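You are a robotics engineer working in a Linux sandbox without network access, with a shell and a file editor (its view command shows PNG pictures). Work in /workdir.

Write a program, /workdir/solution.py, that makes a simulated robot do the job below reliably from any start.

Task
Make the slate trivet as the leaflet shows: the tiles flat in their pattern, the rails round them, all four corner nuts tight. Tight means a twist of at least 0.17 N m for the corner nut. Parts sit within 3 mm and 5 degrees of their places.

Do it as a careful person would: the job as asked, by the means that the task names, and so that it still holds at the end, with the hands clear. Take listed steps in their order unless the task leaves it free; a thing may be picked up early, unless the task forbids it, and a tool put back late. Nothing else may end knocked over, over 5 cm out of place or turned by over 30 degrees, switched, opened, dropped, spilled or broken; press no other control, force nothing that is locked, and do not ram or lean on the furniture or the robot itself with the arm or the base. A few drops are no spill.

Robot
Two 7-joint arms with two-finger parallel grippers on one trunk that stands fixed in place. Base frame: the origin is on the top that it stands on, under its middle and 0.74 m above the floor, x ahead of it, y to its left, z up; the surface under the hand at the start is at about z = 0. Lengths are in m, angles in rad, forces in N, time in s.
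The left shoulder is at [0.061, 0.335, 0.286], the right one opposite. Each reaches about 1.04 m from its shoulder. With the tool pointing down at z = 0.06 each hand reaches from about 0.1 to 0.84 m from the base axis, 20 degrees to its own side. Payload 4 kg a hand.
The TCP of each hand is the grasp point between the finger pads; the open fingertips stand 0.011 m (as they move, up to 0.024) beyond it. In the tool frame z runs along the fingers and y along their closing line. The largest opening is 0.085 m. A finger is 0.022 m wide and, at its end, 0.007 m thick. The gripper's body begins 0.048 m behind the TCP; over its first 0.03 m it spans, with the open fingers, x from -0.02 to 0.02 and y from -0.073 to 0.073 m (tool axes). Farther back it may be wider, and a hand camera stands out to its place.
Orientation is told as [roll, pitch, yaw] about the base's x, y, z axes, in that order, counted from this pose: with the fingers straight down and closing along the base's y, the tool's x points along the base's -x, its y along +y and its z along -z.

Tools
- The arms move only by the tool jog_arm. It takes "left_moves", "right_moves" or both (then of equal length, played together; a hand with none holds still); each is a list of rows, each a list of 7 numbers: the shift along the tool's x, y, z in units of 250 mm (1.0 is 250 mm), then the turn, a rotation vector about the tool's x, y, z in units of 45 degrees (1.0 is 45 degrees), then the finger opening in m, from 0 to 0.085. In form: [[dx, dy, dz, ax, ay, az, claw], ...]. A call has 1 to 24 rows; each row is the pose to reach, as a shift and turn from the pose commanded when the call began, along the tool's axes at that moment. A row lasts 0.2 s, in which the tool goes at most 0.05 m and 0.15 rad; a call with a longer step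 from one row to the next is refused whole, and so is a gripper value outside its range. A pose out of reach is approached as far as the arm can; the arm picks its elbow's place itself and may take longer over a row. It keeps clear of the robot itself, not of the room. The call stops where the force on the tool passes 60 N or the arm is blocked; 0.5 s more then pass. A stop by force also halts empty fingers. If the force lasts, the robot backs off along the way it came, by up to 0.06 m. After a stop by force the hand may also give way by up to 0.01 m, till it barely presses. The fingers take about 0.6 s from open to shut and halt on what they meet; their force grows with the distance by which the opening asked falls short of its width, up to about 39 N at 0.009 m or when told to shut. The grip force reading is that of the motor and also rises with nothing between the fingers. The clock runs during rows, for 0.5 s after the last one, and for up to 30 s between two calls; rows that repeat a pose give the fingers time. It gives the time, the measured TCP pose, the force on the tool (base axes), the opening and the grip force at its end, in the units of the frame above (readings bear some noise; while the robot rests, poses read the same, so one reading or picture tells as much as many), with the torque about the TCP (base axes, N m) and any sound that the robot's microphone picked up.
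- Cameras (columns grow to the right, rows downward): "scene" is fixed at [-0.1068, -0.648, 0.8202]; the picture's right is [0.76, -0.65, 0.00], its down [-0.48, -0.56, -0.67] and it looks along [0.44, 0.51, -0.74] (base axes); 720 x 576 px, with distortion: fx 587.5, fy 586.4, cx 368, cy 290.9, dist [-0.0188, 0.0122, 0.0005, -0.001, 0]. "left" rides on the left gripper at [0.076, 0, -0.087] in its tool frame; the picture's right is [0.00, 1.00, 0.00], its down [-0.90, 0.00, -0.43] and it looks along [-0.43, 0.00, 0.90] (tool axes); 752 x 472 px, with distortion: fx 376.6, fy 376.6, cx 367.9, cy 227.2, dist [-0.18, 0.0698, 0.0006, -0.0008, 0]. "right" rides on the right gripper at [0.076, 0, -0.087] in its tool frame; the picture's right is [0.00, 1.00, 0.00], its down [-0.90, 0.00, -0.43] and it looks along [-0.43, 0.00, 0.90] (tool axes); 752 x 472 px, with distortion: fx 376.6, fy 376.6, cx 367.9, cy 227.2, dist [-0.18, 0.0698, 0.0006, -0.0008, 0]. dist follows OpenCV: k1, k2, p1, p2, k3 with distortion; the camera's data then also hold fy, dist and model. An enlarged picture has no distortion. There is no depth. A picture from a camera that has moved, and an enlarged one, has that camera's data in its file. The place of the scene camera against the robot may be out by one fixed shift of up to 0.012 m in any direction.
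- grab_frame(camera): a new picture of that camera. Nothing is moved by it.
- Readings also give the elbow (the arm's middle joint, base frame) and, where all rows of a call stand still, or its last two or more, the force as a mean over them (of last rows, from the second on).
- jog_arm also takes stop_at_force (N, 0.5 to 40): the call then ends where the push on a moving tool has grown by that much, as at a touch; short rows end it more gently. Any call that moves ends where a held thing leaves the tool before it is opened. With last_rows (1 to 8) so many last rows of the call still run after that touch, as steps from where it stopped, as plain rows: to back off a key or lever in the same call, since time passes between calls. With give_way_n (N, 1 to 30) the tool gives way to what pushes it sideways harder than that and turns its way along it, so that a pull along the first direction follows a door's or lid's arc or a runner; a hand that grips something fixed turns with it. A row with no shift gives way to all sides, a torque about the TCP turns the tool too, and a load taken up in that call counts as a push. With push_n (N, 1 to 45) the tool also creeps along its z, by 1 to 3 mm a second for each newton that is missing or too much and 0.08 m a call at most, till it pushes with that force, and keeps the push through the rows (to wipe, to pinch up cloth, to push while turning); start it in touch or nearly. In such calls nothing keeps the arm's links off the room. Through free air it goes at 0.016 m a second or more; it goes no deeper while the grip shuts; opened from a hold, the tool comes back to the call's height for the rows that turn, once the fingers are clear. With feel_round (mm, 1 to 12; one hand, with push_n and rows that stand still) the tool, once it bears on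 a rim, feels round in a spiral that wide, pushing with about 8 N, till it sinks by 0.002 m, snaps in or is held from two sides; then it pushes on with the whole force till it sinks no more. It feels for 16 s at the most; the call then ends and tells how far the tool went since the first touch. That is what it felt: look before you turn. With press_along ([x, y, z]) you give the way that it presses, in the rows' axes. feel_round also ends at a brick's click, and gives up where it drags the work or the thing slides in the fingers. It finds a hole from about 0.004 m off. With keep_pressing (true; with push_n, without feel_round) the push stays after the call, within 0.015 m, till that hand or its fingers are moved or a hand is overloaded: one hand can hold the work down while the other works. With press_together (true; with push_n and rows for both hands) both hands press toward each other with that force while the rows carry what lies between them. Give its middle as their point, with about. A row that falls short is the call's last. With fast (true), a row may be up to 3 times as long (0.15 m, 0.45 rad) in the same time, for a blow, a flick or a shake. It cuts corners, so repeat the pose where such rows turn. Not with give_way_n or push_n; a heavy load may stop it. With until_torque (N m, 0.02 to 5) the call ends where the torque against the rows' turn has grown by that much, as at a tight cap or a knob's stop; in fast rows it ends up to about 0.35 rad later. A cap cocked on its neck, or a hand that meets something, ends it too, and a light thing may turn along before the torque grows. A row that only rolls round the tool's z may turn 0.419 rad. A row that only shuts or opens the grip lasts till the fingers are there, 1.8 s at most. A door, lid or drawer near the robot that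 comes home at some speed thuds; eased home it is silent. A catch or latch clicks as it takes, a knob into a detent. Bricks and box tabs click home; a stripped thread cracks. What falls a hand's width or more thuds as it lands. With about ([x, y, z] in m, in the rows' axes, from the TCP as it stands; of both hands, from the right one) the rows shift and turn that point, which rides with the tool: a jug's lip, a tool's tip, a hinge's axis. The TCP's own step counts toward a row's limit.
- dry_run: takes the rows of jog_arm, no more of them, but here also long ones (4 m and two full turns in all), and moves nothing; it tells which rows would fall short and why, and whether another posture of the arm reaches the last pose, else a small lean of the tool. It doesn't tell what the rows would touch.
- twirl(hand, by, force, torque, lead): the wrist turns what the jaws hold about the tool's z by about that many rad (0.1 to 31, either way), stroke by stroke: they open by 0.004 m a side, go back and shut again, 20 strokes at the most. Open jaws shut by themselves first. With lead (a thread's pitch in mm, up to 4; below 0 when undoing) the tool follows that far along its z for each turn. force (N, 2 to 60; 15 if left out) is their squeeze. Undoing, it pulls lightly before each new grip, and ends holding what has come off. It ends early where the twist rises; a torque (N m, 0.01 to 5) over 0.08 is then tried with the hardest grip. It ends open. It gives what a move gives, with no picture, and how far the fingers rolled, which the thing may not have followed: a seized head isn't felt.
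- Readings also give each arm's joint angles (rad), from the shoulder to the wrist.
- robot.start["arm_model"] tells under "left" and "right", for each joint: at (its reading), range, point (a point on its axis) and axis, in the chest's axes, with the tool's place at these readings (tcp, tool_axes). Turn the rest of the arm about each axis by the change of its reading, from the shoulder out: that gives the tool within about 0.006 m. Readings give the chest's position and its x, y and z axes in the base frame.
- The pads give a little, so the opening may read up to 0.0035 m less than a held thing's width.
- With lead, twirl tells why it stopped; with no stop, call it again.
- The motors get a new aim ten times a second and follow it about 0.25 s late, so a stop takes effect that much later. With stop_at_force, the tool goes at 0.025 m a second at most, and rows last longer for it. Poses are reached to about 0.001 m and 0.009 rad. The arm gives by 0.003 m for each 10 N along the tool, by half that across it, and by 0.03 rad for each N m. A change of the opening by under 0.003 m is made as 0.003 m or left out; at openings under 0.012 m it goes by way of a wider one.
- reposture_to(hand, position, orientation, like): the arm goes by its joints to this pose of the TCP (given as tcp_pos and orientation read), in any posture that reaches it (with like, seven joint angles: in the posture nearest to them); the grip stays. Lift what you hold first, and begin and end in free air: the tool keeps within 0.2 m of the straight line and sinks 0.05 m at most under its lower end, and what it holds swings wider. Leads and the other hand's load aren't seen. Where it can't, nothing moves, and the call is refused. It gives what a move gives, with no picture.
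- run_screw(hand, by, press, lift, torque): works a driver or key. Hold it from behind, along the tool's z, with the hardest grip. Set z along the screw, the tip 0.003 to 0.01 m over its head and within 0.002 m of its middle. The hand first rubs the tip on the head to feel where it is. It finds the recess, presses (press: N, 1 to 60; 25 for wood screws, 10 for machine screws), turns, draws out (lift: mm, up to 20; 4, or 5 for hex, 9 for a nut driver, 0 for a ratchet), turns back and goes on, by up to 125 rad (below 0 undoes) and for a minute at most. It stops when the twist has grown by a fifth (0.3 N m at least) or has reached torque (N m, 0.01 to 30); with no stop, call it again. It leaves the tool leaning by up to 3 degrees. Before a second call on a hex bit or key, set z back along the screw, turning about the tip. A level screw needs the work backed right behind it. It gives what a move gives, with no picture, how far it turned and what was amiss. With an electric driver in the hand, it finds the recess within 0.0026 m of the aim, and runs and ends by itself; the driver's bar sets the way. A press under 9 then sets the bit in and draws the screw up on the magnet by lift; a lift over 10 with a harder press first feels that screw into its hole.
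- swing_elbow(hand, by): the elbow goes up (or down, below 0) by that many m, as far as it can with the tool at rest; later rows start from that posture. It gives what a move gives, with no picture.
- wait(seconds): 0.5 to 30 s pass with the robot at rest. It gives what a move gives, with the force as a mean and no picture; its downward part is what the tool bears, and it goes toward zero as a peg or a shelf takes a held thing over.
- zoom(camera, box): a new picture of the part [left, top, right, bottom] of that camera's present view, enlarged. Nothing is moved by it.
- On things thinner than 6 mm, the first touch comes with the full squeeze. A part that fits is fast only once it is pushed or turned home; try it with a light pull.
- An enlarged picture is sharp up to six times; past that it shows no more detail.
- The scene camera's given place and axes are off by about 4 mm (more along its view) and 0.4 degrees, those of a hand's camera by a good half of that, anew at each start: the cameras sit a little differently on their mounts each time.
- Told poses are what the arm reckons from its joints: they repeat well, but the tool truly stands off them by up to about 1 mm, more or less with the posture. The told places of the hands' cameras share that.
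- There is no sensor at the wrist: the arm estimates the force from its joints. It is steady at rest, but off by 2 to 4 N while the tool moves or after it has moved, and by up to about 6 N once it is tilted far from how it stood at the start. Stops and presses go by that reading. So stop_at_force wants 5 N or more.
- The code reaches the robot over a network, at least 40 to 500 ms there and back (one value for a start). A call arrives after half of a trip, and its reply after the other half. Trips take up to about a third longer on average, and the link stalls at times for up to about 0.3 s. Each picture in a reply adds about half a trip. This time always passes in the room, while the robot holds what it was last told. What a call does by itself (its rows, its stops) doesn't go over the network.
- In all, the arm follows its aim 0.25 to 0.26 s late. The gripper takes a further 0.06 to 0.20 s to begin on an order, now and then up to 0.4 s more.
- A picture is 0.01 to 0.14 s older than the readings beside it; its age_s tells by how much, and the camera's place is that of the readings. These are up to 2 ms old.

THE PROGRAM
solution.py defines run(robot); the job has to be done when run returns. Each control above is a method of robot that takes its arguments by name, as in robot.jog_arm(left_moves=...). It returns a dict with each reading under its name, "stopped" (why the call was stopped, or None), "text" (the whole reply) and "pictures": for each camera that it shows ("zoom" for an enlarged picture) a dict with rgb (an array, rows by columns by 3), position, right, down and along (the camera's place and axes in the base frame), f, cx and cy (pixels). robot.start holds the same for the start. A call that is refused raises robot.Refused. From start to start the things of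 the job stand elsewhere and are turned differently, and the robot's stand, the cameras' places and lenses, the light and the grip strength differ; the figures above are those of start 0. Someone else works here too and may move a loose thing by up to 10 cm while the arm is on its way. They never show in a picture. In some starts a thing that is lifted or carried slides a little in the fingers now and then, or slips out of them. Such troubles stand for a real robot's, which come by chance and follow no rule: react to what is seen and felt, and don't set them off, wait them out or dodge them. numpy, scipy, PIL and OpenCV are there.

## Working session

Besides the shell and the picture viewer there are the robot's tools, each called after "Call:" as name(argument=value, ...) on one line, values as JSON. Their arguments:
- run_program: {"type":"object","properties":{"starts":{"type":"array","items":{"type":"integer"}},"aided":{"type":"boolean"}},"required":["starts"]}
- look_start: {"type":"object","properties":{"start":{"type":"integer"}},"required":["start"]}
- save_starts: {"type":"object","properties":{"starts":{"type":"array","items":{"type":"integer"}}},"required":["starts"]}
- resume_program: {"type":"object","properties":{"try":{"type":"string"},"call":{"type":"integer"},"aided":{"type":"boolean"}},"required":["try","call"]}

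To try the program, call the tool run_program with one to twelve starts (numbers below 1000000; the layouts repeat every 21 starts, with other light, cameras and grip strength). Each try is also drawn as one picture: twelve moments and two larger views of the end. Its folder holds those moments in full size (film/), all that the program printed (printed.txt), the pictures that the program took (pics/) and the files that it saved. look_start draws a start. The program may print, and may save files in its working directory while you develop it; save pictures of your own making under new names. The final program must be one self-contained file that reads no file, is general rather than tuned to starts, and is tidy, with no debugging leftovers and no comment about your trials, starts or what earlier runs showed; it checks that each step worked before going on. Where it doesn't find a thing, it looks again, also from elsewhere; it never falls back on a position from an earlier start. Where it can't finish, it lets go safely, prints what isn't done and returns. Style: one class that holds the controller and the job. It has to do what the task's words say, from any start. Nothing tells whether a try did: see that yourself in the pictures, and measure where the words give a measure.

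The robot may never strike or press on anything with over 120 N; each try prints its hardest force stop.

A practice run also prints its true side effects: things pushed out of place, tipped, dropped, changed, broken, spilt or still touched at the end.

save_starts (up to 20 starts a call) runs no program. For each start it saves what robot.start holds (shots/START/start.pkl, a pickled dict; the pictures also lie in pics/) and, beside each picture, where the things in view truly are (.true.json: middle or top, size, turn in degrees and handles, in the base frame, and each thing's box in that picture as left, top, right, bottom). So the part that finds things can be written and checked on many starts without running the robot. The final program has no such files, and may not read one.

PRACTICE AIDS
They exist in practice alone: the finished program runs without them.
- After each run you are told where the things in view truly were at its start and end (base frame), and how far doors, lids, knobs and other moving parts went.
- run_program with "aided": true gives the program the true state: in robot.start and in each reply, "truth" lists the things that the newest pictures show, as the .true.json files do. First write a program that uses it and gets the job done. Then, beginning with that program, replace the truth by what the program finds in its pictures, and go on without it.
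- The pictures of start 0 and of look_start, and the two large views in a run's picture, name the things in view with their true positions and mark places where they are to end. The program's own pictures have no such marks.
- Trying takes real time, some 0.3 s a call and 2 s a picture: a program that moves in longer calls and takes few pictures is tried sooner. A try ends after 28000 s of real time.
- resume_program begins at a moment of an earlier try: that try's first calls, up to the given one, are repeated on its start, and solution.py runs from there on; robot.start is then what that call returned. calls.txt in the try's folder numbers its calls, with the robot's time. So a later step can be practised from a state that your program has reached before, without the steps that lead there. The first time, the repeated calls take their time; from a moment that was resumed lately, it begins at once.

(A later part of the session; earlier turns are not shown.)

Call:
run_program(starts=[22,24,25,27,29,31,55,49])

```text
start 22: the program ran to its end; ended at 1571 s after 683 calls; force stops 0; side effects: none; picture: runs/030_start22/film.png
truly, at the start (base frame, m): trivet board middle [0.445, -0.001, 0.025], turned -93.0 degrees; long rail middle [0.132, -0.043, 0.008], turned 107.0 degrees; short rail middle [0.458, 0.197, 0.008], turned 4.0 degrees; long rail middle [0.251, -0.008, 0.008], turned -103.0 degrees; short rail middle [0.44, -0.193, 0.008], turned 2.0 degrees; orange square tile middle [0.566, 0.316, 0.006], turned 34.0 degrees; orange square tile middle [0.574, -0.269, 0.006], turned 38.0 degrees; green square tile middle [0.208, -0.466, 0.006], turned 180.0 degrees; green square tile middle [0.68, 0.398, 0.006], turned -173.0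 degrees; beige corner tile middle [0.391, 0.307, 0.006], turned -93.0 degrees; beige corner tile middle [0.408, -0.263, 0.006], turned -100.0 degrees; beige corner tile middle [0.528, -0.388, 0.006], turned 157.0 degrees; beige corner tile middle [0.271, 0.343, 0.006], turned -114.0 degrees; grey end tile middle [0.206, 0.229, 0.006], turned -155.0 degrees; grey end tile middle [0.459, 0.511, 0.006], turned -56.0 degrees; black end tile middle [0.267, -0.2, 0.006], turned -133.0 degrees
truly, at the end (base frame, m): trivet board middle [0.445, -0.001, 0.025], turned -93.0 degrees; long rail middle [0.529, -0.005, 0.028], turned 87.0 degrees; short rail middle [0.451, 0.124, 0.028], turned -3.0 degrees; long rail middle [0.361, 0.003, 0.028], turned -93.0 degrees; short rail middle [0.439, -0.126, 0.028], turned -3.0 degrees; orange square tile middle [0.48, -0.003, 0.026], turned -48.0 degrees; orange square tile middle [0.41, 0.001, 0.026], turned 42.0 degrees; green square tile middle [0.443, -0.037, 0.026], turned 132.0 degrees; green square tile middle [0.447, 0.034, 0.026], turned 132.0 degrees; beige corner tile middle [0.409, 0.038, 0.026], turned -93.0 degrees; beige corner tile middle [0.406, -0.037, 0.026], turned -3.0 degrees; beige corner tile middle [0.485, 0.034, 0.026], turned 177.0 degrees; beige corner tile middle [0.48, -0.04, 0.026], turned 87.0 degrees; black end tile middle [0.476, -0.093, 0.026], turned 87.0 degrees; grey end tile middle [0.405, -0.089, 0.026], turned -92.0 degrees; grey end tile middle [0.484, 0.087, 0.026], turned -93.0 degrees
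  108.8 s  [47] long rail laid, 0.8 mm and 0.1 degrees off
  138.5 s  [70] long rail laid, 0.7 mm and 0.2 degrees off
  165.8 s  [90] orange tile laid, 0.3 mm and 0.3 degrees off
  197.2 s  [115] orange tile laid, 0.4 mm and 0.5 degrees off
  228.7 s  [136] green tile laid, 0.9 mm and 0.2 degrees off
  256.7 s  [155] green tile laid, 0.7 mm and 0.0 degrees off
  287.2 s  [179] beige tile laid, 0.7 mm and 0.1 degrees off
  320.3 s  [201] beige tile laid, 0.5 mm and 0.4 degrees off
  345.1 s  [221] beige tile laid, 0.5 mm and 0.2 degrees off
  396.3 s  [253] beige tile laid, 0.2 mm and 0.1 degrees off
  427.1 s  [272] the black tile isn't where it was
  450.4 s  [290] black tile laid, 0.8 mm and 0.1 degrees off
  499.5 s  [322] black tile laid, 1.0 mm and 0.5 degrees off
  531.4 s  [344] grey tile laid, 0.4 mm and 0.1 degrees off
  561.1 s  [364] grey tile laid, 1.0 mm and 0.2 degrees off
  564.0 s  [366] the black tile needs a closer look
  566.4 s  [368] black tile laid, 0.8 mm and 0.3 degrees off
  568.2 s  [370] the black tile needs a closer look
  570.5 s  [372] black tile laid, 0.8 mm and 0.3 degrees off
  590.7 s  [388] the short rail stopped 13 mm above its place
  608.9 s  [407] short rail laid, 0.9 mm and 0.5 degrees off
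  634.4 s  [431] short rail laid, 0.5 mm and 0.3 degrees off
  651.2 s  [446] nut laid, 0.6 mm and 0.0 degrees off
  857.6 s  [486] nut tight
  877.4 s  [504] nut laid, 0.2 mm and 0.0 degrees off
 1087.5 s  [545] nut tight
 1096.1 s  [551] the fingers did not close on the nut as they should
 1117.9 s  [574] nut laid, 1.0 mm and 0.0 degrees off
 1322.3 s  [612] nut tight
 1356.6 s  [639] nut laid, 0.5 mm and 0.0 degrees off
 1563.4 s  [679] nut tight
 1571.3 s  [683] the trivet is finished

start 24: the program ran to its end; ended at 1674 s after 730 calls; force stops 0; side effects: none; picture: runs/030_start24/film.png
truly, at the start (base frame, m): trivet board middle [0.437, 0.022, 0.025], turned -90.0 degrees; long rail middle [0.177, 0.003, 0.008], turned -91.0 degrees; short rail middle [0.451, 0.224, 0.008], turned 9.0 degrees; long rail middle [0.26, -0.078, 0.008], turned -96.0 degrees; short rail middle [0.642, -0.383, 0.008], turned 107.0 degrees; orange square tile middle [0.15, 0.288, 0.006], turned 77.0 degrees; orange square tile middle [0.367, -0.479, 0.006], turned 168.0 degrees; green square tile middle [0.236, -0.37, 0.006], turned 99.0 degrees; green square tile middle [0.494, 0.343, 0.006], turned -86.0 degrees; beige corner tile middle [0.638, 0.271, 0.006], turned -89.0 degrees; beige corner tile middle [0.361, -0.235, 0.006], turned -161.0 degrees; beige corner tile middle [0.457, -0.269, 0.006], turned -102.0 degrees; beige corner tile middle [0.409, 0.502, 0.006], turned 164.0 degrees; black end tile middle [0.135, -0.217, 0.006], turned 112.0 degrees; grey end tile middle [0.271, 0.212, 0.006], turned -38.0 degrees; grey end tile middle [0.35, 0.363, 0.006], turned 174.0 degrees
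truly, at the end (base frame, m): trivet board middle [0.437, 0.022, 0.025], turned -90.0 degrees; long rail middle [0.521, 0.022, 0.028], turned -90.0 degrees; short rail middle [0.437, 0.147, 0.028], turned 0.0 degrees; long rail middle [0.353, 0.022, 0.028], turned -90.0 degrees; short rail middle [0.437, -0.104, 0.028], turned 180.0 degrees; orange square tile middle [0.401, 0.022, 0.026], turned 45.0 degrees; orange square tile middle [0.472, 0.022, 0.026], turned -45.0 degrees; green square tile middle [0.437, -0.013, 0.026], turned 135.0 degrees; green square tile middle [0.437, 0.056, 0.026], turned -135.0 degrees; beige corner tile middle [0.474, 0.058, 0.026], turned 180.0 degrees; beige corner tile middle [0.399, -0.015, 0.026], turned 0.0 degrees; beige corner tile middle [0.4, 0.059, 0.026], turned -90.0 degrees; beige corner tile middle [0.474, -0.016, 0.026], turned 90.0 degrees; black end tile middle [0.402, 0.112, 0.026], turned 90.0 degrees; grey end tile middle [0.472, 0.111, 0.026], turned -90.0 degrees; grey end tile middle [0.402, -0.068, 0.026], turned 90.0 degrees
  106.8 s  [43] the long rail slipped out of the right hand
  121.3 s  [50] the long rail isn't where it was
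  149.9 s  [71] long rail laid, 0.3 mm and 0.0 degrees off
  174.8 s  [93] long rail laid, 0.9 mm and 0.1 degrees off
  201.3 s  [113] orange tile laid, 1.1 mm and 0.1 degrees off
  256.0 s  [144] orange tile laid, 0.6 mm and 0.0 degrees off
  265.6 s  [150] the green tile slipped out of the left hand
  283.0 s  [161] the green tile slipped out of the left hand
  315.7 s  [189] green tile laid, 0.4 mm and 0.1 degrees off
  350.5 s  [213] green tile laid, 0.4 mm and 0.2 degrees off
  378.5 s  [236] beige tile laid, 0.7 mm and 0.2 degrees off
  409.4 s  [262] beige tile laid, 0.4 mm and 0.0 degrees off
  440.9 s  [287] beige tile laid, 0.8 mm and 0.3 degrees off
  449.1 s  [289] the left hand has no clear way
  464.8 s  [295] the beige tile isn't where it was
  512.8 s  [324] beige tile laid, 0.2 mm and 0.1 degrees off
  545.5 s  [348] black tile laid, 0.9 mm and 0.3 degrees off
  578.8 s  [373] black tile laid, 0.9 mm and 0.1 degrees off
  619.6 s  [403] grey tile laid, 0.5 mm and 0.0 degrees off
  648.8 s  [423] grey tile laid, 1.1 mm and 0.1 degrees off
  675.7 s  [443] short rail laid, 0.9 mm and 0.1 degrees off
  707.8 s  [466] short rail laid, 1.2 mm and 0.1 degrees off
  726.5 s  [489] nut laid, 0.5 mm and 0.0 degrees off
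  932.4 s  [527] nut tight
  945.2 s  [534] the nut slipped out of the right hand
  967.1 s  [552] nut laid, 0.4 mm and 0.0 degrees off
 1191.0 s  [596] nut tight
 1225.0 s  [621] nut laid, 0.8 mm and 0.0 degrees off
 1427.2 s  [661] nut tight
 1461.2 s  [688] nut laid, 0.6 mm and 0.0 degrees off
 1666.5 s  [726] nut tight
 1673.9 s  [730] the trivet is finished

start 25: the program ran to its end; ended at 1677 s after 697 calls; force stops 0; side effects: none; picture: runs/030_start25/film.png
truly, at the start (base frame, m): trivet board middle [0.419, -0.197, 0.025], turned -92.0 degrees; long rail middle [0.188, -0.136, 0.008], turned -91.0 degrees; short rail middle [0.359, 0.138, 0.008], turned -101.0 degrees; long rail middle [0.282, -0.29, 0.008], turned -93.0 degrees; short rail middle [0.423, -0.384, 0.008], turned 10.0 degrees; orange square tile middle [0.228, 0.11, 0.006], turned -154.0 degrees; orange square tile middle [0.362, -0.663, 0.006], turned -41.0 degrees; green square tile middle [0.364, -0.526, 0.006], turned 39.0 degrees; green square tile middle [0.095, 0.017, 0.006], turned -82.0 degrees; beige corner tile middle [0.595, 0.282, 0.006], turned 18.0 degrees; beige corner tile middle [0.246, -0.631, 0.006], turned 44.0 degrees; beige corner tile middle [0.47, -0.514, 0.006], turned 43.0 degrees; beige corner tile middle [0.397, 0.313, 0.006], turned 5.0 degrees; black end tile middle [0.152, -0.422, 0.006], turned 28.0 degrees; grey end tile middle [0.468, 0.032, 0.006], turned -108.0 degrees; grey end tile middle [0.694, 0.086, 0.006], turned 112.0 degrees
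truly, at the end (base frame, m): trivet board middle [0.419, -0.197, 0.025], turned -92.0 degrees; long rail middle [0.335, -0.193, 0.028], turned -92.0 degrees; short rail middle [0.424, -0.072, 0.028], turned 177.0 degrees; long rail middle [0.502, -0.201, 0.028], turned -92.0 degrees; short rail middle [0.414, -0.322, 0.028], turned -3.0 degrees; orange square tile middle [0.384, -0.195, 0.026], turned 133.0 degrees; orange square tile middle [0.454, -0.198, 0.026], turned 133.0 degrees; green square tile middle [0.418, -0.232, 0.026], turned 43.0 degrees; green square tile middle [0.42, -0.162, 0.026], turned -138.0 degrees; beige corner tile middle [0.458, -0.162, 0.026], turned 178.0 degrees; beige corner tile middle [0.38, -0.233, 0.026], turned -2.0 degrees; beige corner tile middle [0.455, -0.236, 0.026], turned 88.0 degrees; beige corner tile middle [0.383, -0.158, 0.026], turned -93.0 degrees; black end tile middle [0.387, -0.105, 0.026], turned 88.0 degrees; grey end tile middle [0.458, -0.109, 0.026], turned -92.0 degrees; grey end tile middle [0.379, -0.285, 0.026], turned 88.0 degrees
  152.2 s  [64] long rail laid, 1.6 mm and 0.0 degrees off
  179.8 s  [84] long rail laid, 0.6 mm and 0.1 degrees off
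  221.8 s  [115] orange tile laid, 1.2 mm and 0.3 degrees off
  252.9 s  [141] orange tile laid, 0.3 mm and 0.2 degrees off
  279.6 s  [161] green tile laid, 0.5 mm and 0.0 degrees off
  330.8 s  [192] green tile laid, 0.4 mm and 0.3 degrees off
  359.2 s  [214] beige tile laid, 0.0 mm and 0.1 degrees off
  396.7 s  [242] beige tile laid, 1.2 mm and 0.1 degrees off
  429.1 s  [263] beige tile laid, 0.4 mm and 0.2 degrees off
  466.6 s  [288] beige tile laid, 0.6 mm and 0.1 degrees off
  510.7 s  [321] black tile laid, 0.2 mm and 0.0 degrees off
  549.2 s  [350] black tile laid, 0.5 mm and 0.1 degrees off
  577.6 s  [369] grey tile laid, 0.9 mm and 0.0 degrees off
  608.5 s  [385] the left hand has no clear way
  615.0 s  [388] the left hand has no clear way
  655.0 s  [410] grey tile laid, 0.8 mm and 0.4 degrees off
  687.2 s  [432] short rail laid, 0.8 mm and 0.1 degrees off
  720.1 s  [456] short rail laid, 1.0 mm and 0.6 degrees off
  735.4 s  [471] nut laid, 0.8 mm and 0.0 degrees off
  961.9 s  [511] nut tight
  984.5 s  [529] nut laid, 0.6 mm and 0.0 degrees off
 1189.5 s  [567] nut tight
 1213.7 s  [588] nut laid, 0.8 mm and 0.0 degrees off
 1420.2 s  [626] nut tight
 1458.0 s  [652] nut laid, 0.8 mm and 0.0 degrees off
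 1670.0 s  [693] nut tight
 1677.0 s  [697] the trivet is finished

start 27: the program ran to its end; ended at 695 s after 476 calls; force stops 0; side effects: none; picture: runs/030_start27/film.png
truly, at the start (base frame, m): trivet board middle [0.447, 0.022, 0.025], turned -91.0 degrees; long rail middle [0.193, 0.029, 0.008], turned -99.0 degrees; short rail middle [0.412, 0.221, 0.008], turned 14.0 degrees; long rail middle [0.297, 0.012, 0.008], turned -92.0 degrees; short rail middle [0.449, -0.179, 0.008], turned -16.0 degrees; orange square tile middle [0.547, 0.435, 0.006], turned -114.0 degrees; orange square tile middle [0.169, -0.283, 0.006], turned 92.0 degrees; green square tile middle [0.413, -0.339, 0.006], turned -45.0 degrees; green square tile middle [0.267, 0.235, 0.006], turned -169.0 degrees; beige corner tile middle [0.564, 0.297, 0.006], turned -161.0 degrees; beige corner tile middle [0.274, -0.24, 0.006], turned 175.0 degrees; beige corner tile middle [0.659, -0.292, 0.006], turned 68.0 degrees; beige corner tile middle [0.33, 0.5, 0.006], turned -31.0 degrees; black end tile middle [0.162, -0.191, 0.006], turned -41.0 degrees; grey end tile middle [0.177, 0.23, 0.006], turned 20.0 degrees; grey end tile middle [0.348, 0.374, 0.006], turned -85.0 degrees
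truly, at the end (base frame, m): trivet board middle [0.447, 0.022, 0.025], turned -91.0 degrees; long rail middle [0.531, 0.02, 0.028], turned -91.0 degrees; short rail middle [0.412, 0.221, 0.008], turned 14.0 degrees; long rail middle [0.364, 0.023, 0.028], turned -91.0 degrees; short rail middle [0.449, -0.179, 0.008], turned -16.0 degrees; orange square tile middle [0.483, 0.021, 0.026], turned -136.0 degrees; orange square tile middle [0.413, 0.022, 0.026], turned 43.0 degrees; green square tile middle [0.446, -0.014, 0.026], turned 44.0 degrees; green square tile middle [0.448, 0.057, 0.026], turned -136.0 degrees; beige corner tile middle [0.486, 0.058, 0.026], turned 179.0 degrees; beige corner tile middle [0.484, -0.016, 0.026], turned 89.0 degrees; beige corner tile middle [0.411, -0.017, 0.026], turned -2.0 degrees; beige corner tile middle [0.41, 0.059, 0.026], turned -91.0 degrees; black end tile middle [0.414, 0.112, 0.026], turned -91.0 degrees; grey end tile middle [0.177, 0.23, 0.006], turned 20.0 degrees; grey end tile middle [0.348, 0.374, 0.006], turned -85.0 degrees
  126.3 s  [58] long rail laid, 1.0 mm and 0.1 degrees off
  153.2 s  [82] long rail laid, 1.8 mm and 0.1 degrees off
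  182.8 s  [108] orange tile laid, 0.6 mm and 0.0 degrees off
  214.7 s  [133] orange tile laid, 0.5 mm and 0.8 degrees off
  241.0 s  [155] green tile laid, 0.7 mm and 0.4 degrees off
  272.0 s  [180] green tile laid, 0.2 mm and 0.3 degrees off
  301.2 s  [207] beige tile laid, 0.2 mm and 0.1 degrees off
  328.4 s  [229] beige tile laid, 0.6 mm and 0.1 degrees off
  364.8 s  [254] beige tile laid, 0.5 mm and 0.1 degrees off
  449.2 s  [300] beige tile laid, 0.9 mm and 0.7 degrees off
  487.0 s  [327] black tile laid, 0.8 mm and 0.4 degrees off
  521.6 s  [353] the black tile isn't where it was
  530.4 s  [359] the black tile isn't where it was
  538.1 s  [364] the black tile isn't where it was
  544.2 s  [369] the black tile isn't where it was
  550.7 s  [374] the black tile isn't where it was
  557.6 s  [379] the black tile isn't where it was
  564.5 s  [384] the black tile isn't where it was
  570.7 s  [389] the black tile isn't where it was
  577.5 s  [394] the black tile isn't where it was
  583.3 s  [399] the black tile isn't where it was
  590.4 s  [404] the black tile isn't where it was
  598.5 s  [409] the black tile isn't where it was
  606.5 s  [414] the black tile isn't where it was
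  614.0 s  [419] the black tile isn't where it was
  621.1 s  [424] the black tile isn't where it was
  627.5 s  [429] the black tile isn't where it was
  634.1 s  [434] the black tile isn't where it was
  641.6 s  [439] the black tile isn't where it was
  649.3 s  [444] the black tile isn't where it was
  656.9 s  [449] the black tile isn't where it was
  663.3 s  [454] the black tile isn't where it was
  669.6 s  [459] the black tile isn't where it was
  676.7 s  [464] the black tile isn't where it was
  684.6 s  [469] the black tile isn't where it was
  691.5 s  [474] the black tile isn't where it was
  691.5 s  [474] giving up: too much has gone wrong with this step
  694.7 s  [476] not done: black tile, grey tile, grey tile, short rail, short rail, nut, nut, nut, nut

start 29: the program ran to its end; ended at 1572 s after 689 calls; force stops 0; side effects: none; picture: runs/030_start29/film.png
truly, at the start (base frame, m): trivet board middle [0.438, 0.098, 0.025], turned -95.0 degrees; short rail middle [0.429, 0.279, 0.008], turned 3.0 degrees; long rail middle [0.291, 0.118, 0.008], turned -89.0 degrees; short rail middle [0.467, -0.106, 0.008], turned 3.0 degrees; orange square tile middle [0.365, 0.468, 0.006], turned -68.0 degrees; orange square tile middle [0.503, -0.179, 0.006], turned 89.0 degrees; green square tile middle [0.383, -0.197, 0.006], turned 151.0 degrees; green square tile middle [0.313, 0.613, 0.006], turned 79.0 degrees; beige corner tile middle [0.546, 0.368, 0.006], turned -65.0 degrees; beige corner tile middle [0.142, -0.203, 0.006], turned 61.0 degrees; beige corner tile middle [0.407, -0.342, 0.006], turned -70.0 degrees; beige corner tile middle [0.588, 0.552, 0.006], turned 5.0 degrees; black end tile middle [0.223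, -0.089, 0.006], turned -102.0 degrees; grey end tile middle [0.308, 0.351, 0.006], turned -109.0 degrees; grey end tile middle [0.161, 0.413, 0.006], turned 92.0 degrees; black end tile middle [0.267, -0.225, 0.006], turned 91.0 degrees
truly, at the end (base frame, m): trivet board middle [0.438, 0.098, 0.025], turned -96.0 degrees; long rail middle [0.521, 0.089, 0.028], turned -96.0 degrees; short rail middle [0.45, 0.223, 0.028], turned -6.0 degrees; long rail middle [0.354, 0.106, 0.028], turned -96.0 degrees; short rail middle [0.425, -0.027, 0.028], turned -6.0 degrees; orange square tile middle [0.403, 0.102, 0.026], turned -51.0 degrees; orange square tile middle [0.472, 0.095, 0.026], turned 129.0 degrees; green square tile middle [0.435, 0.062, 0.026], turned 129.0 degrees; green square tile middle [0.44, 0.132, 0.026], turned 39.0 degrees; beige corner tile middle [0.404, 0.138, 0.026], turned -96.0 degrees; beige corner tile middle [0.479, 0.131, 0.026], turned 174.0 degrees; beige corner tile middle [0.472, 0.057, 0.026], turned 84.0 degrees; beige corner tile middle [0.397, 0.064, 0.026], turned -6.0 degrees; black end tile middle [0.41, 0.191, 0.026], turned -96.0 degrees; grey end tile middle [0.481, 0.184, 0.026], turned -96.0 degrees; grey end tile middle [0.394, 0.011, 0.026], turned 84.0 degrees
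  118.1 s  [57] long rail laid, 1.4 mm and 0.1 degrees off
  141.8 s  [76] long rail laid, 1.1 mm and 0.0 degrees off
  171.0 s  [101] orange tile laid, 0.1 mm and 0.4 degrees off
  195.7 s  [121] orange tile laid, 0.3 mm and 0.5 degrees off
  227.5 s  [148] green tile laid, 1.1 mm and 0.2 degrees off
  255.7 s  [171] green tile laid, 0.5 mm and 0.1 degrees off
  278.8 s  [191] beige tile laid, 0.8 mm and 0.1 degrees off
  314.0 s  [217] beige tile laid, 0.1 mm and 0.0 degrees off
  344.1 s  [238] beige tile laid, 0.8 mm and 0.2 degrees off
  377.7 s  [265] beige tile laid, 0.6 mm and 0.2 degrees off
  410.2 s  [292] black tile laid, 1.1 mm and 0.3 degrees off
  448.2 s  [322] black tile laid, 0.9 mm and 0.1 degrees off
  476.4 s  [343] grey tile laid, 0.8 mm and 0.0 degrees off
  510.5 s  [364] grey tile laid, 0.2 mm and 0.3 degrees off
  534.5 s  [385] short rail laid, 1.2 mm and 0.2 degrees off
  560.0 s  [407] short rail laid, 0.6 mm and 0.4 degrees off
  578.1 s  [420] nut laid, 0.6 mm and 0.0 degrees off
  791.9 s  [461] nut tight
  825.0 s  [486] nut laid, 0.7 mm and 0.0 degrees off
 1049.0 s  [529] nut tight
 1085.1 s  [558] nut laid, 0.5 mm and 0.0 degrees off
 1297.3 s  [598] nut tight
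 1308.6 s  [604] the fingers did not close on the nut as they should
 1353.2 s  [638] nut laid, 0.3 mm and 0.0 degrees off
 1556.8 s  [676] nut tight
 1559.2 s  [678] the black tile needs a closer look
 1567.4 s  [686] black tile laid, 0.7 mm and 0.4 degrees off
 1571.6 s  [689] the trivet is finished

start 31: the program ran to its end; ended at 1585 s after 679 calls; force stops 0; side effects: none; picture: runs/030_start31/film.png
truly, at the start (base frame, m): trivet board middle [0.412, 0.011, 0.025], turned -92.0 degrees; long rail middle [0.186, 0.025, 0.008], turned -101.0 degrees; short rail middle [0.462, 0.196, 0.008], turned 5.0 degrees; long rail middle [0.281, -0.011, 0.008], turned -89.0 degrees; short rail middle [0.473, -0.171, 0.008], turned -7.0 degrees; orange square tile middle [0.249, 0.487, 0.006], turned 42.0 degrees; orange square tile middle [0.265, -0.198, 0.006], turned 13.0 degrees; green square tile middle [0.295, -0.412, 0.006], turned -147.0 degrees; green square tile middle [0.364, 0.278, 0.006], turned -42.0 degrees; beige corner tile middle [0.452, 0.293, 0.006], turned -89.0 degrees; beige corner tile middle [0.173, -0.291, 0.006], turned -118.0 degrees; beige corner tile middle [0.46, -0.275, 0.006], turned -97.0 degrees; beige corner tile middle [0.487, 0.432, 0.006], turned 49.0 degrees; black end tile middle [0.312, -0.31, 0.006], turned 115.0 degrees; grey end tile middle [0.17, 0.384, 0.006], turned 140.0 degrees; grey end tile middle [0.614, 0.277, 0.006], turned -163.0 degrees
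truly, at the end (base frame, m): trivet board middle [0.411, 0.011, 0.025], turned -92.0 degrees; long rail middle [0.328, 0.013, 0.028], turned -92.0 degrees; short rail middle [0.416, 0.136, 0.028], turned -2.0 degrees; long rail middle [0.495, 0.008, 0.028], turned -92.0 degrees; short rail middle [0.407, -0.115, 0.028], turned -2.0 degrees; orange square tile middle [0.447, 0.009, 0.026], turned 43.0 degrees; orange square tile middle [0.376, 0.011, 0.026], turned 43.0 degrees; green square tile middle [0.411, -0.024, 0.026], turned -137.0 degrees; green square tile middle [0.413, 0.046, 0.026], turned -47.0 degrees; beige corner tile middle [0.375, 0.049, 0.026], turned -92.0 degrees; beige corner tile middle [0.451, 0.046, 0.026], turned 178.0 degrees; beige corner tile middle [0.373, -0.024, 0.026], turned -2.0 degrees; beige corner tile middle [0.447, -0.027, 0.026], turned 88.0 degrees; black end tile middle [0.379, 0.101, 0.026], turned 88.0 degrees; grey end tile middle [0.449, 0.099, 0.026], turned 88.0 degrees; grey end tile middle [0.373, -0.079, 0.026], turned 88.0 degrees
   99.6 s  [40] the long rail stopped 27 mm above its place
  125.9 s  [63] long rail laid, 2.0 mm and 0.3 degrees off
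  150.1 s  [81] long rail laid, 0.6 mm and 0.0 degrees off
  178.7 s  [102] orange tile laid, 0.6 mm and 0.3 degrees off
  208.8 s  [123] orange tile laid, 0.6 mm and 0.2 degrees off
  235.8 s  [144] green tile laid, 0.4 mm and 0.1 degrees off
  265.9 s  [168] green tile laid, 0.6 mm and 0.1 degrees off
  295.4 s  [192] beige tile laid, 0.8 mm and 0.1 degrees off
  323.5 s  [215] beige tile laid, 0.4 mm and 0.2 degrees off
  367.2 s  [245] beige tile laid, 0.5 mm and 0.0 degrees off
  398.2 s  [265] beige tile laid, 0.2 mm and 0.1 degrees off
  453.0 s  [308] black tile laid, 1.7 mm and 0.1 degrees off
  498.5 s  [341] black tile laid, 1.3 mm and 0.0 degrees off
  542.4 s  [374] grey tile laid, 0.3 mm and 0.3 degrees off
  574.5 s  [396] grey tile laid, 1.0 mm and 0.1 degrees off
  598.7 s  [415] short rail laid, 1.1 mm and 0.1 degrees off
  624.9 s  [434] short rail laid, 1.2 mm and 0.1 degrees off
  648.5 s  [453] nut laid, 0.7 mm and 0.0 degrees off
  857.5 s  [491] nut tight
  874.1 s  [504] nut laid, 0.0 mm and 0.0 degrees off
 1083.5 s  [544] nut tight
 1111.2 s  [564] nut laid, 0.5 mm and 0.0 degrees off
 1333.1 s  [604] nut tight
 1370.5 s  [635] nut laid, 0.3 mm and 0.0 degrees off
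 1578.3 s  [675] nut tight
 1585.1 s  [679] the trivet is finished

start 55: the program ran to its end; ended at 1787 s after 795 calls; force stops 0; side effects: none; picture: runs/030_start55/film.png
truly, at the start (base frame, m): trivet board middle [0.454, -0.126, 0.025], turned -53.0 degrees; long rail middle [0.267, -0.309, 0.008], turned -21.0 degrees; short rail middle [0.296, 0.014, 0.008], turned 50.0 degrees; long rail middle [0.366, -0.261, 0.008], turned -45.0 degrees; short rail middle [0.641, -0.217, 0.008], turned 45.0 degrees; orange square tile middle [0.066, -0.073, 0.006], turned -43.0 degrees; orange square tile middle [0.393, -0.435, 0.006], turned -142.0 degrees; green square tile middle [0.6, -0.367, 0.006], turned -69.0 degrees; green square tile middle [0.205, 0.032, 0.006], turned -158.0 degrees; beige corner tile middle [0.326, 0.166, 0.006], turned -10.0 degrees; beige corner tile middle [0.687, -0.541, 0.006], turned -77.0 degrees; beige corner tile middle [0.663, -0.424, 0.006], turned -54.0 degrees; beige corner tile middle [0.214, 0.277, 0.006], turned -40.0 degrees; black end tile middle [0.721, -0.246, 0.006], turned -123.0 degrees; grey end tile middle [0.18, -0.095, 0.006], turned 32.0 degrees; grey end tile middle [0.065, 0.228, 0.006], turned -48.0 degrees
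truly, at the end (base frame, m): trivet board middle [0.453, -0.126, 0.025], turned -53.0 degrees; long rail middle [0.52, -0.076, 0.028], turned -53.0 degrees; short rail middle [0.378, -0.026, 0.028], turned 36.0 degrees; long rail middle [0.385, -0.176, 0.028], turned -53.0 degrees; short rail middle [0.528, -0.226, 0.028], turned 37.0 degrees; orange square tile middle [0.481, -0.105, 0.026], turned -8.0 degrees; orange square tile middle [0.425, -0.146, 0.026], turned -98.0 degrees; green square tile middle [0.474, -0.154, 0.026], turned -9.0 degrees; green square tile middle [0.432, -0.098, 0.026], turned -98.0 degrees; beige corner tile middle [0.401, -0.118, 0.026], turned -53.0 degrees; beige corner tile middle [0.461, -0.074, 0.026], turned -144.0 degrees; beige corner tile middle [0.446, -0.177, 0.026], turned 37.0 degrees; beige corner tile middle [0.505, -0.132, 0.026], turned 126.0 degrees; black end tile middle [0.371, -0.075, 0.026], turned -54.0 degrees; grey end tile middle [0.427, -0.033, 0.026], turned 126.0 degrees; grey end tile middle [0.478, -0.218, 0.026], turned -53.0 degrees
  123.9 s  [53] long rail laid, 1.3 mm and 0.0 degrees off
  151.2 s  [77] long rail laid, 1.4 mm and 0.1 degrees off
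  170.5 s  [92] orange tile laid, 0.8 mm and 0.1 degrees off
  213.9 s  [121] orange tile laid, 0.6 mm and 0.2 degrees off
  243.2 s  [148] green tile laid, 0.4 mm and 0.0 degrees off
  266.4 s  [164] the green tile stopped 7 mm above its place
  282.4 s  [180] green tile laid, 0.9 mm and 0.5 degrees off
  317.3 s  [209] beige tile laid, 0.7 mm and 0.3 degrees off
  353.7 s  [237] beige tile laid, 0.8 mm and 0.0 degrees off
  386.6 s  [260] beige tile laid, 0.6 mm and 0.2 degrees off
  451.9 s  [298] beige tile laid, 1.1 mm and 0.3 degrees off
  461.9 s  [304] the black tile slipped out of the right hand
  496.7 s  [328] black tile laid, 0.5 mm and 0.2 degrees off
  547.1 s  [364] black tile laid, 0.8 mm and 0.0 degrees off
  583.7 s  [390] grey tile laid, 0.9 mm and 0.2 degrees off
  650.9 s  [425] grey tile laid, 0.8 mm and 0.3 degrees off
  670.2 s  [440] the short rail stopped 4 mm above its place
  680.1 s  [449] the short rail stopped 4 mm above its place
  682.1 s  [451] the end tiles may be in the short rail's way
  709.3 s  [473] black tile laid, 0.4 mm and 0.3 degrees off
  718.1 s  [480] grey tile laid, 0.7 mm and 0.1 degrees off
  739.9 s  [496] the short rail stopped 4 mm above its place
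  754.6 s  [510] short rail laid, 1.4 mm and 0.0 degrees off
  782.9 s  [536] short rail laid, 0.7 mm and 0.4 degrees off
  805.3 s  [552] nut laid, 1.0 mm and 0.0 degrees off
 1032.6 s  [592] nut tight
 1052.2 s  [607] nut laid, 0.7 mm and 0.0 degrees off
 1268.4 s  [650] nut tight
 1306.5 s  [675] nut laid, 1.1 mm and 0.0 degrees off
 1517.8 s  [716] nut tight
 1557.9 s  [746] nut laid, 0.4 mm and 0.0 degrees off
 1781.8 s  [792] nut tight
 1786.9 s  [795] the trivet is finished

start 49: the program ran to its end; ended at 1959 s after 790 calls; force stops 0; side effects: none; picture: runs/030_start49/film.png
truly, at the start (base frame, m): trivet board middle [0.449, -0.117, 0.025], turned -45.0 degrees; long rail middle [0.329, -0.257, 0.008], turned -52.0 degrees; short rail middle [0.261, -0.061, 0.008], turned 43.0 degrees; long rail middle [0.214, -0.349, 0.008], turned -46.0 degrees; short rail middle [0.56, -0.24, 0.008], turned -135.0 degrees; orange square tile middle [-0.023, -0.105, 0.006], turned 88.0 degrees; orange square tile middle [0.695, -0.413, 0.006], turned -8.0 degrees; green square tile middle [0.448, -0.408, 0.006], turned -155.0 degrees; green square tile middle [0.14, 0.209, 0.006], turned 108.0 degrees; beige corner tile middle [0.281, 0.083, 0.006], turned -13.0 degrees; beige corner tile middle [0.655, -0.563, 0.006], turned -132.0 degrees; beige corner tile middle [0.641, -0.325, 0.006], turned -169.0 degrees; beige corner tile middle [0.335, 0.208, 0.006], turned 0.0 degrees; black end tile middle [0.785, -0.486, 0.006], turned -83.0 degrees; grey end tile middle [0.025, 0.167, 0.006], turned -72.0 degrees; grey end tile middle [0.099, 0.03, 0.006], turned 42.0 degrees
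truly, at the end (base frame, m): trivet board middle [0.448, -0.118, 0.025], turned -45.0 degrees; long rail middle [0.39, -0.177, 0.028], turned -45.0 degrees; short rail middle [0.361, -0.029, 0.028], turned 45.0 degrees; long rail middle [0.508, -0.059, 0.028], turned -45.0 degrees; short rail middle [0.537, -0.206, 0.028], turned -135.0 degrees; orange square tile middle [0.473, -0.092, 0.026], turned 0.0 degrees; orange square tile middle [0.424, -0.143, 0.026], turned 0.0 degrees; green square tile middle [0.474, -0.142, 0.026], turned -90.0 degrees; green square tile middle [0.424, -0.093, 0.026], turned 180.0 degrees; beige corner tile middle [0.396, -0.118, 0.026], turned -45.0 degrees; beige corner tile middle [0.449, -0.064, 0.026], turned -135.0 degrees; beige corner tile middle [0.501, -0.117, 0.026], turned 135.0 degrees; beige corner tile middle [0.449, -0.17, 0.026], turned 45.0 degrees; black end tile middle [0.539, -0.156, 0.026], turned -45.0 degrees; grey end tile middle [0.409, -0.03, 0.026], turned -45.0 degrees; grey end tile middle [0.488, -0.206, 0.026], turned 135.0 degrees
  123.2 s  [49] long rail laid, 1.4 mm and 0.0 degrees off
  159.1 s  [72] long rail laid, 1.7 mm and 0.0 degrees off
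  194.1 s  [97] orange tile laid, 0.4 mm and 0.3 degrees off
  215.2 s  [102] the left hand has no clear way
  300.2 s  [146] orange tile laid, 0.5 mm and 0.3 degrees off
  331.4 s  [167] green tile laid, 0.6 mm and 0.1 degrees off
  365.5 s  [187] green tile laid, 0.5 mm and 0.3 degrees off
  399.8 s  [213] beige tile laid, 0.3 mm and 0.2 degrees off
  410.7 s  [219] the fingers did not close on the beige tile as they should
  452.2 s  [246] beige tile laid, 0.8 mm and 0.2 degrees off
  487.1 s  [270] beige tile laid, 1.1 mm and 0.1 degrees off
  540.2 s  [301] beige tile laid, 0.5 mm and 0.0 degrees off
  571.5 s  [319] black tile laid, 0.8 mm and 0.3 degrees off
  622.9 s  [351] black tile laid, 1.7 mm and 0.3 degrees off
  630.0 s  [354] the left hand has no clear way
  636.0 s  [357] the left hand has no clear way
  651.0 s  [364] the left hand has no clear way
  654.9 s  [366] the left hand has no clear way
  658.3 s  [367] the left hand has no clear way
  693.4 s  [385] grey tile laid, 0.6 mm and 0.4 degrees off
  753.4 s  [416] grey tile laid, 0.4 mm and 0.0 degrees off
  791.3 s  [441] short rail laid, 0.6 mm and 0.2 degrees off
  832.6 s  [467] the short rail stopped 4 mm above its place
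  846.4 s  [478] the short rail stopped 4 mm above its place
  848.9 s  [480] the end tiles may be in the short rail's way
  882.3 s  [501] black tile laid, 0.6 mm and 0.0 degrees off
  891.6 s  [508] grey tile laid, 0.3 mm and 0.2 degrees off
  928.1 s  [530] short rail laid, 0.8 mm and 0.1 degrees off
  951.6 s  [549] nut laid, 0.3 mm and 0.0 degrees off
 1169.1 s  [589] nut tight
 1198.0 s  [611] nut laid, 0.5 mm and 0.0 degrees off
 1430.8 s  [653] nut tight
 1479.9 s  [682] nut laid, 0.4 mm and 0.0 degrees off
 1695.7 s  [722] nut tight
 1736.1 s  [747] nut laid, 0.0 mm and 0.0 degrees off
 1952.4 s  [787] nut tight
 1959.1 s  [790] the trivet is finished
```

```bash
cd /workdir; python tmp/rp.py 30_27 328 375 | cut -c1-190; cat tmp/crops.py
```

```text
328 492.1 jog_ r 20  [165.7 -186.2 96.5 | 0.11 -28.65 -131.32] op 0.0712 gf 0 F [-0.6 -2.  -0.2] Tz -0.03  
329 492.1 grab r 0  [165.7 -186.2 96.5 | 0.11 -28.65 -131.32] op 0.0712 gf 0 F [-0.6 -2.  -0.2] Tz -0.03  ['371_right.png']
330 493.5 jog_ r 2  [165.5 -186.7 48.2 | 0.23 -28.82 -131.55] op 0.0564 gf 0 F [-1.4 -1.5  0.5] Tz 0.01  
331 495.1 jog_ r 5 {'stop_at_force': 8} [166.0 -186.0 26.7 | 0.11 -28.59 -131.61] op 0.0564 gf 0 F [ 0.3 -0.7  0.8] Tz -0.05  
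332 496.4 jog_ r 1  [166.1 -185.9 26.7 | 0.23 -28.59 -131.61] op 0.0408 gf 44 F [ 0.3 -0.5  0.8] Tz -0.05  
333 499.8 jog_ r 13  [420.4 130.8 90.7 | -0.52 -28.30 178.99] op 0.0408 gf 43 F [-2.  -1.4 -0.9] Tz -0.12  
334 499.8 grab r 0  [420.4 130.8 90.7 | -0.52 -28.30 178.99] op 0.0408 gf 43 F [-2.  -1.4 -0.9] Tz -0.12  ['376_right.png']
335 501.1 jog_ r 1  [419.6 124.7 70.3 | -0.29 -29.39 178.99] op 0.0408 gf 44 F [-1.2 -0.4 -1.2] Tz -0.08  
336 502.1 jog_ r 2  [420.6 123.8 71.1 | -0.29 -29.39 178.71] op 0.0408 gf 44 F [-0.4 -0.7  0. ] Tz -0.06  
337 502.1 grab r 0  [420.6 123.8 71.1 | -0.29 -29.39 178.71] op 0.0408 gf 44 F [-0.4 -0.7  0. ] Tz -0.06  ['380_right.png']
338 503.3 jog_ r 2  [420.1 124.0 70.6 | -0.23 -29.39 178.71] op 0.0408 gf 44 F [-0.3 -0.1  0.3] Tz -0.01  
339 503.3 grab r 0  [420.1 124.0 70.6 | -0.23 -29.39 178.71] op 0.0408 gf 44 F [-0.3 -0.1  0.3] Tz -0.01  ['382_right.png']
340 504.5 jog_ r 2  [420.3 124.0 70.8 | -0.17 -29.39 178.82] op 0.0408 gf 44 F [-0.8 -1.1 -1. ] Tz -0.11  
341 504.5 grab r 0  [420.3 124.0 70.8 | -0.17 -29.39 178.82] op 0.0408 gf 44 F [-0.8 -1.1 -1. ] Tz -0.11  ['384_right.png']
342 506.3 jog_ r 5 {'stop_at_force': 8} [420.5 124.5 50.5 | -0.17 -29.39 178.82] op 0.0408 gf 44 F [-0.6  0.6  0.2] Tz -0.03  
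343 507.3 jog_ r 1  [420.5 124.6 50.8 | -0.17 -29.39 178.82] op 0.0476 gf 0 F [-0.5  0.5  1. ] Tz -0.03  
344 509.1 jog_ r 2  [420.6 124.4 119.5 | -0.17 -29.39 178.82] op 0.0476 gf 0 F [ 0.6 -1.2  2.6] Tz -0.12  
345 509.1 grab r 0  [420.6 124.4 119.5 | -0.17 -29.39 178.82] op 0.0476 gf 0 F [ 0.6 -1.2  2.6] Tz -0.12  ['388_right.png']
346 511.2 jog_ l 6  [321.3 438.8 409.4 | -0.11 -0.11 -42.86] op 0.0853 gf 0 F [0.2 0.4 0.4] Tz -0.05  
347 514.6 jog_ r 14  [413.5 160.2 64.5 | -0.23 0.29 -90.99] op 0.0296 gf 0 F [-1.3  0.   0.9] Tz 0.09  
348 516.8 jog_ r 4 {'stop_at_force': 8} [413.8 159.6 47.3 | -0.23 0.23 -91.10] op 0.0296 gf 0 F [-1.3 -0.9  0.5] Tz 0.09  
349 518.3 jog_ r 4  [413.4 144.2 47.6 | 0.00 -0.06 -91.21] op 0.0296 gf 0 F [1.2 0.1 0.8] Tz -0.05  
350 519.1 jog_ r 1  [412.1 143.6 46.9 | 0.00 -0.23 -91.10] op 0.0296 gf 0 F [ 0.3 -0.4  0.9] Tz 0.02  
351 520.0 jog_ r 1  [413.6 143.7 47.1 | 0.00 -0.11 -91.10] op 0.0296 gf 0 F [-0.4  0.2  0.7] Tz 0.03  
352 521.6 jog_ r 4  [412.4 77.4 102.5 | -0.11 -0.11 -91.21] op 0.0296 gf 0 F [-0.3 -0.5  0.8] Tz 0.05  
353 521.6 grab r 0  [412.4 77.4 102.5 | -0.11 -0.11 -91.21] op 0.0296 gf 0 F [-0.3 -0.5  0.8] Tz 0.05  ['396_right.png']
354 523.2 wait r 0 {'seconds': 0.5} [412.2 77.8 102.4 | -0.17 -0.17 -91.21] op 0.0296 gf 0 F [ 0.3 -0.4  1.6] Tz 0.06  
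355 525.6 repo l 0  [411.7 392.4 379.4 | 0.17 0.11 -49.62] op 0.0853 gf 0 F [0.3 0.9 0.3] Tz 0.14  
356 527.5 jog_ r 5  [381.2 128.8 200.2 | -0.11 -0.11 -56.21] op 0.0853 gf 0 F [-0.5 -0.5  0.2] Tz 0.06  
357 527.5 grab r 0  [381.2 128.8 200.2 | -0.11 -0.11 -56.21] op 0.0853 gf 0 F [-0.5 -0.5  0.2] Tz 0.06  ['400_right.png']
358 530.4 jog_ r 3  [423.5 82.6 108.2 | 0.00 0.11 -71.39] op 0.0140 gf 0 F [-1.2 -1.   0.3] Tz 0.05  
359 530.4 grab r 0  [423.5 82.6 108.2 | 0.00 0.11 -71.39] op 0.0140 gf 0 F [-1.2 -1.   0.3] Tz 0.05  ['403_right.png']
360 531.8 wait r 0 {'seconds': 0.5} [423.9 82.2 108.1 | 0.11 0.00 -71.28] op 0.0140 gf 0 F [-0.5 -1.6 -0.3] Tz 0.05  
361 534.0 jog_ r 3  [381.5 128.1 199.2 | -0.00 0.17 -56.21] op 0.0848 gf 0 F [0.7 0.7 1.1] Tz 0.11  
362 534.0 grab r 0  [381.5 128.1 199.2 | -0.00 0.17 -56.21] op 0.0848 gf 0 F [0.7 0.7 1.1] Tz 0.11  ['406_right.png']
363 538.1 jog_ r 5  [416.5 77.4 95.9 | 0.00 0.00 -86.12] op 0.0135 gf 0 F [-0.8 -1.   0. ] Tz 0.01  
364 538.1 grab r 0  [416.5 77.4 95.9 | 0.00 0.00 -86.12] op 0.0135 gf 0 F [-0.8 -1.   0. ] Tz 0.01  ['408_right.png']
365 539.5 wait r 0 {'seconds': 0.5} [416.0 77.6 95.8 | 0.00 0.00 -86.00] op 0.0135 gf 0 F [-1.  -0.8  0.2] Tz 0.02  
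366 541.2 jog_ r 4  [380.9 128.8 201.3 | -0.11 0.00 -56.21] op 0.0853 gf 0 F [-0.2 -1.7  0. ] Tz -0.01  
367 541.2 grab r 0  [380.9 128.8 201.3 | -0.11 0.00 -56.21] op 0.0853 gf 0 F [-0.2 -1.7  0. ] Tz -0.01  ['411_right.png']
368 544.2 jog_ r 3  [423.6 82.5 107.1 | -0.11 -0.11 -71.33] op 0.0135 gf 0 F [-1.2 -0.7  1.2] Tz 0.04  
369 544.2 grab r 0  [423.6 82.5 107.1 | -0.11 -0.11 -71.33] op 0.0135 gf 0 F [-1.2 -0.7  1.2] Tz 0.04  ['413_right.png']
370 545.6 wait r 0 {'seconds': 0.5} [423.9 82.9 107.4 | -0.11 -0.11 -71.22] op 0.0135 gf 0 F [-1.2 -0.9  0.8] Tz 0.03  
371 547.8 jog_ r 3  [381.3 128.6 200.3 | -0.17 0.11 -56.09] op 0.0853 gf 0 F [-0.5 -0.5  0.6] Tz -0.04  
372 547.8 grab r 0  [381.3 128.6 200.3 | -0.17 0.11 -56.09] op 0.0853 gf 0 F [-0.5 -0.5  0.6] Tz -0.04  ['416_right.png']
373 550.7 jog_ r 3  [424.2 82.2 108.4 | 0.00 0.00 -71.39] op 0.0135 gf 0 F [-0.3  0.7  2.3] Tz 0.03  
374 550.7 grab r 0  [424.2 82.2 108.4 | 0.00 0.00 -71.39] op 0.0135 gf 0 F [-0.3  0.7  2.3] Tz 0.03  ['418_right.png']
375 552.1 wait r 0 {'seconds': 0.5} [424.0 82.4 108.8 | 0.11 0.00 -71.28] op 0.0135 gf 0 F [-0.3  0.8  1.7] Tz 0.04  
import sys
args=sys.argv[1:];sys.argv=sys.argv[:1]
exec(open('/workdir/tmp/rp.py').read().split("if __name__")[0])
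R=replies(args[0]);ims=[];box=eval(args[3]) if len(args)>3 else (200,110,540,400);k=float(args[4]) if len(args)>4 else .75
for c in range(int(args[1]),int(args[2])+1):
    if c in R and R[c][0]=='grab_frame':
        p=R[c][2]['pictures'][R[c][1]['camera']];im=np.array(Image.open(p['file']).convert('RGB'))[box[1]:box[3],box[0]:box[2]]
        im=cv2.resize(im,None,fx=k,fy=k,interpolation=cv2.INTER_AREA);cv2.putText(im,str(c),(2,14),0,.5,(0,255,0));ims.append(im)
sheet(ims,max(1,int(1560/ims[0].shape[1])))
```

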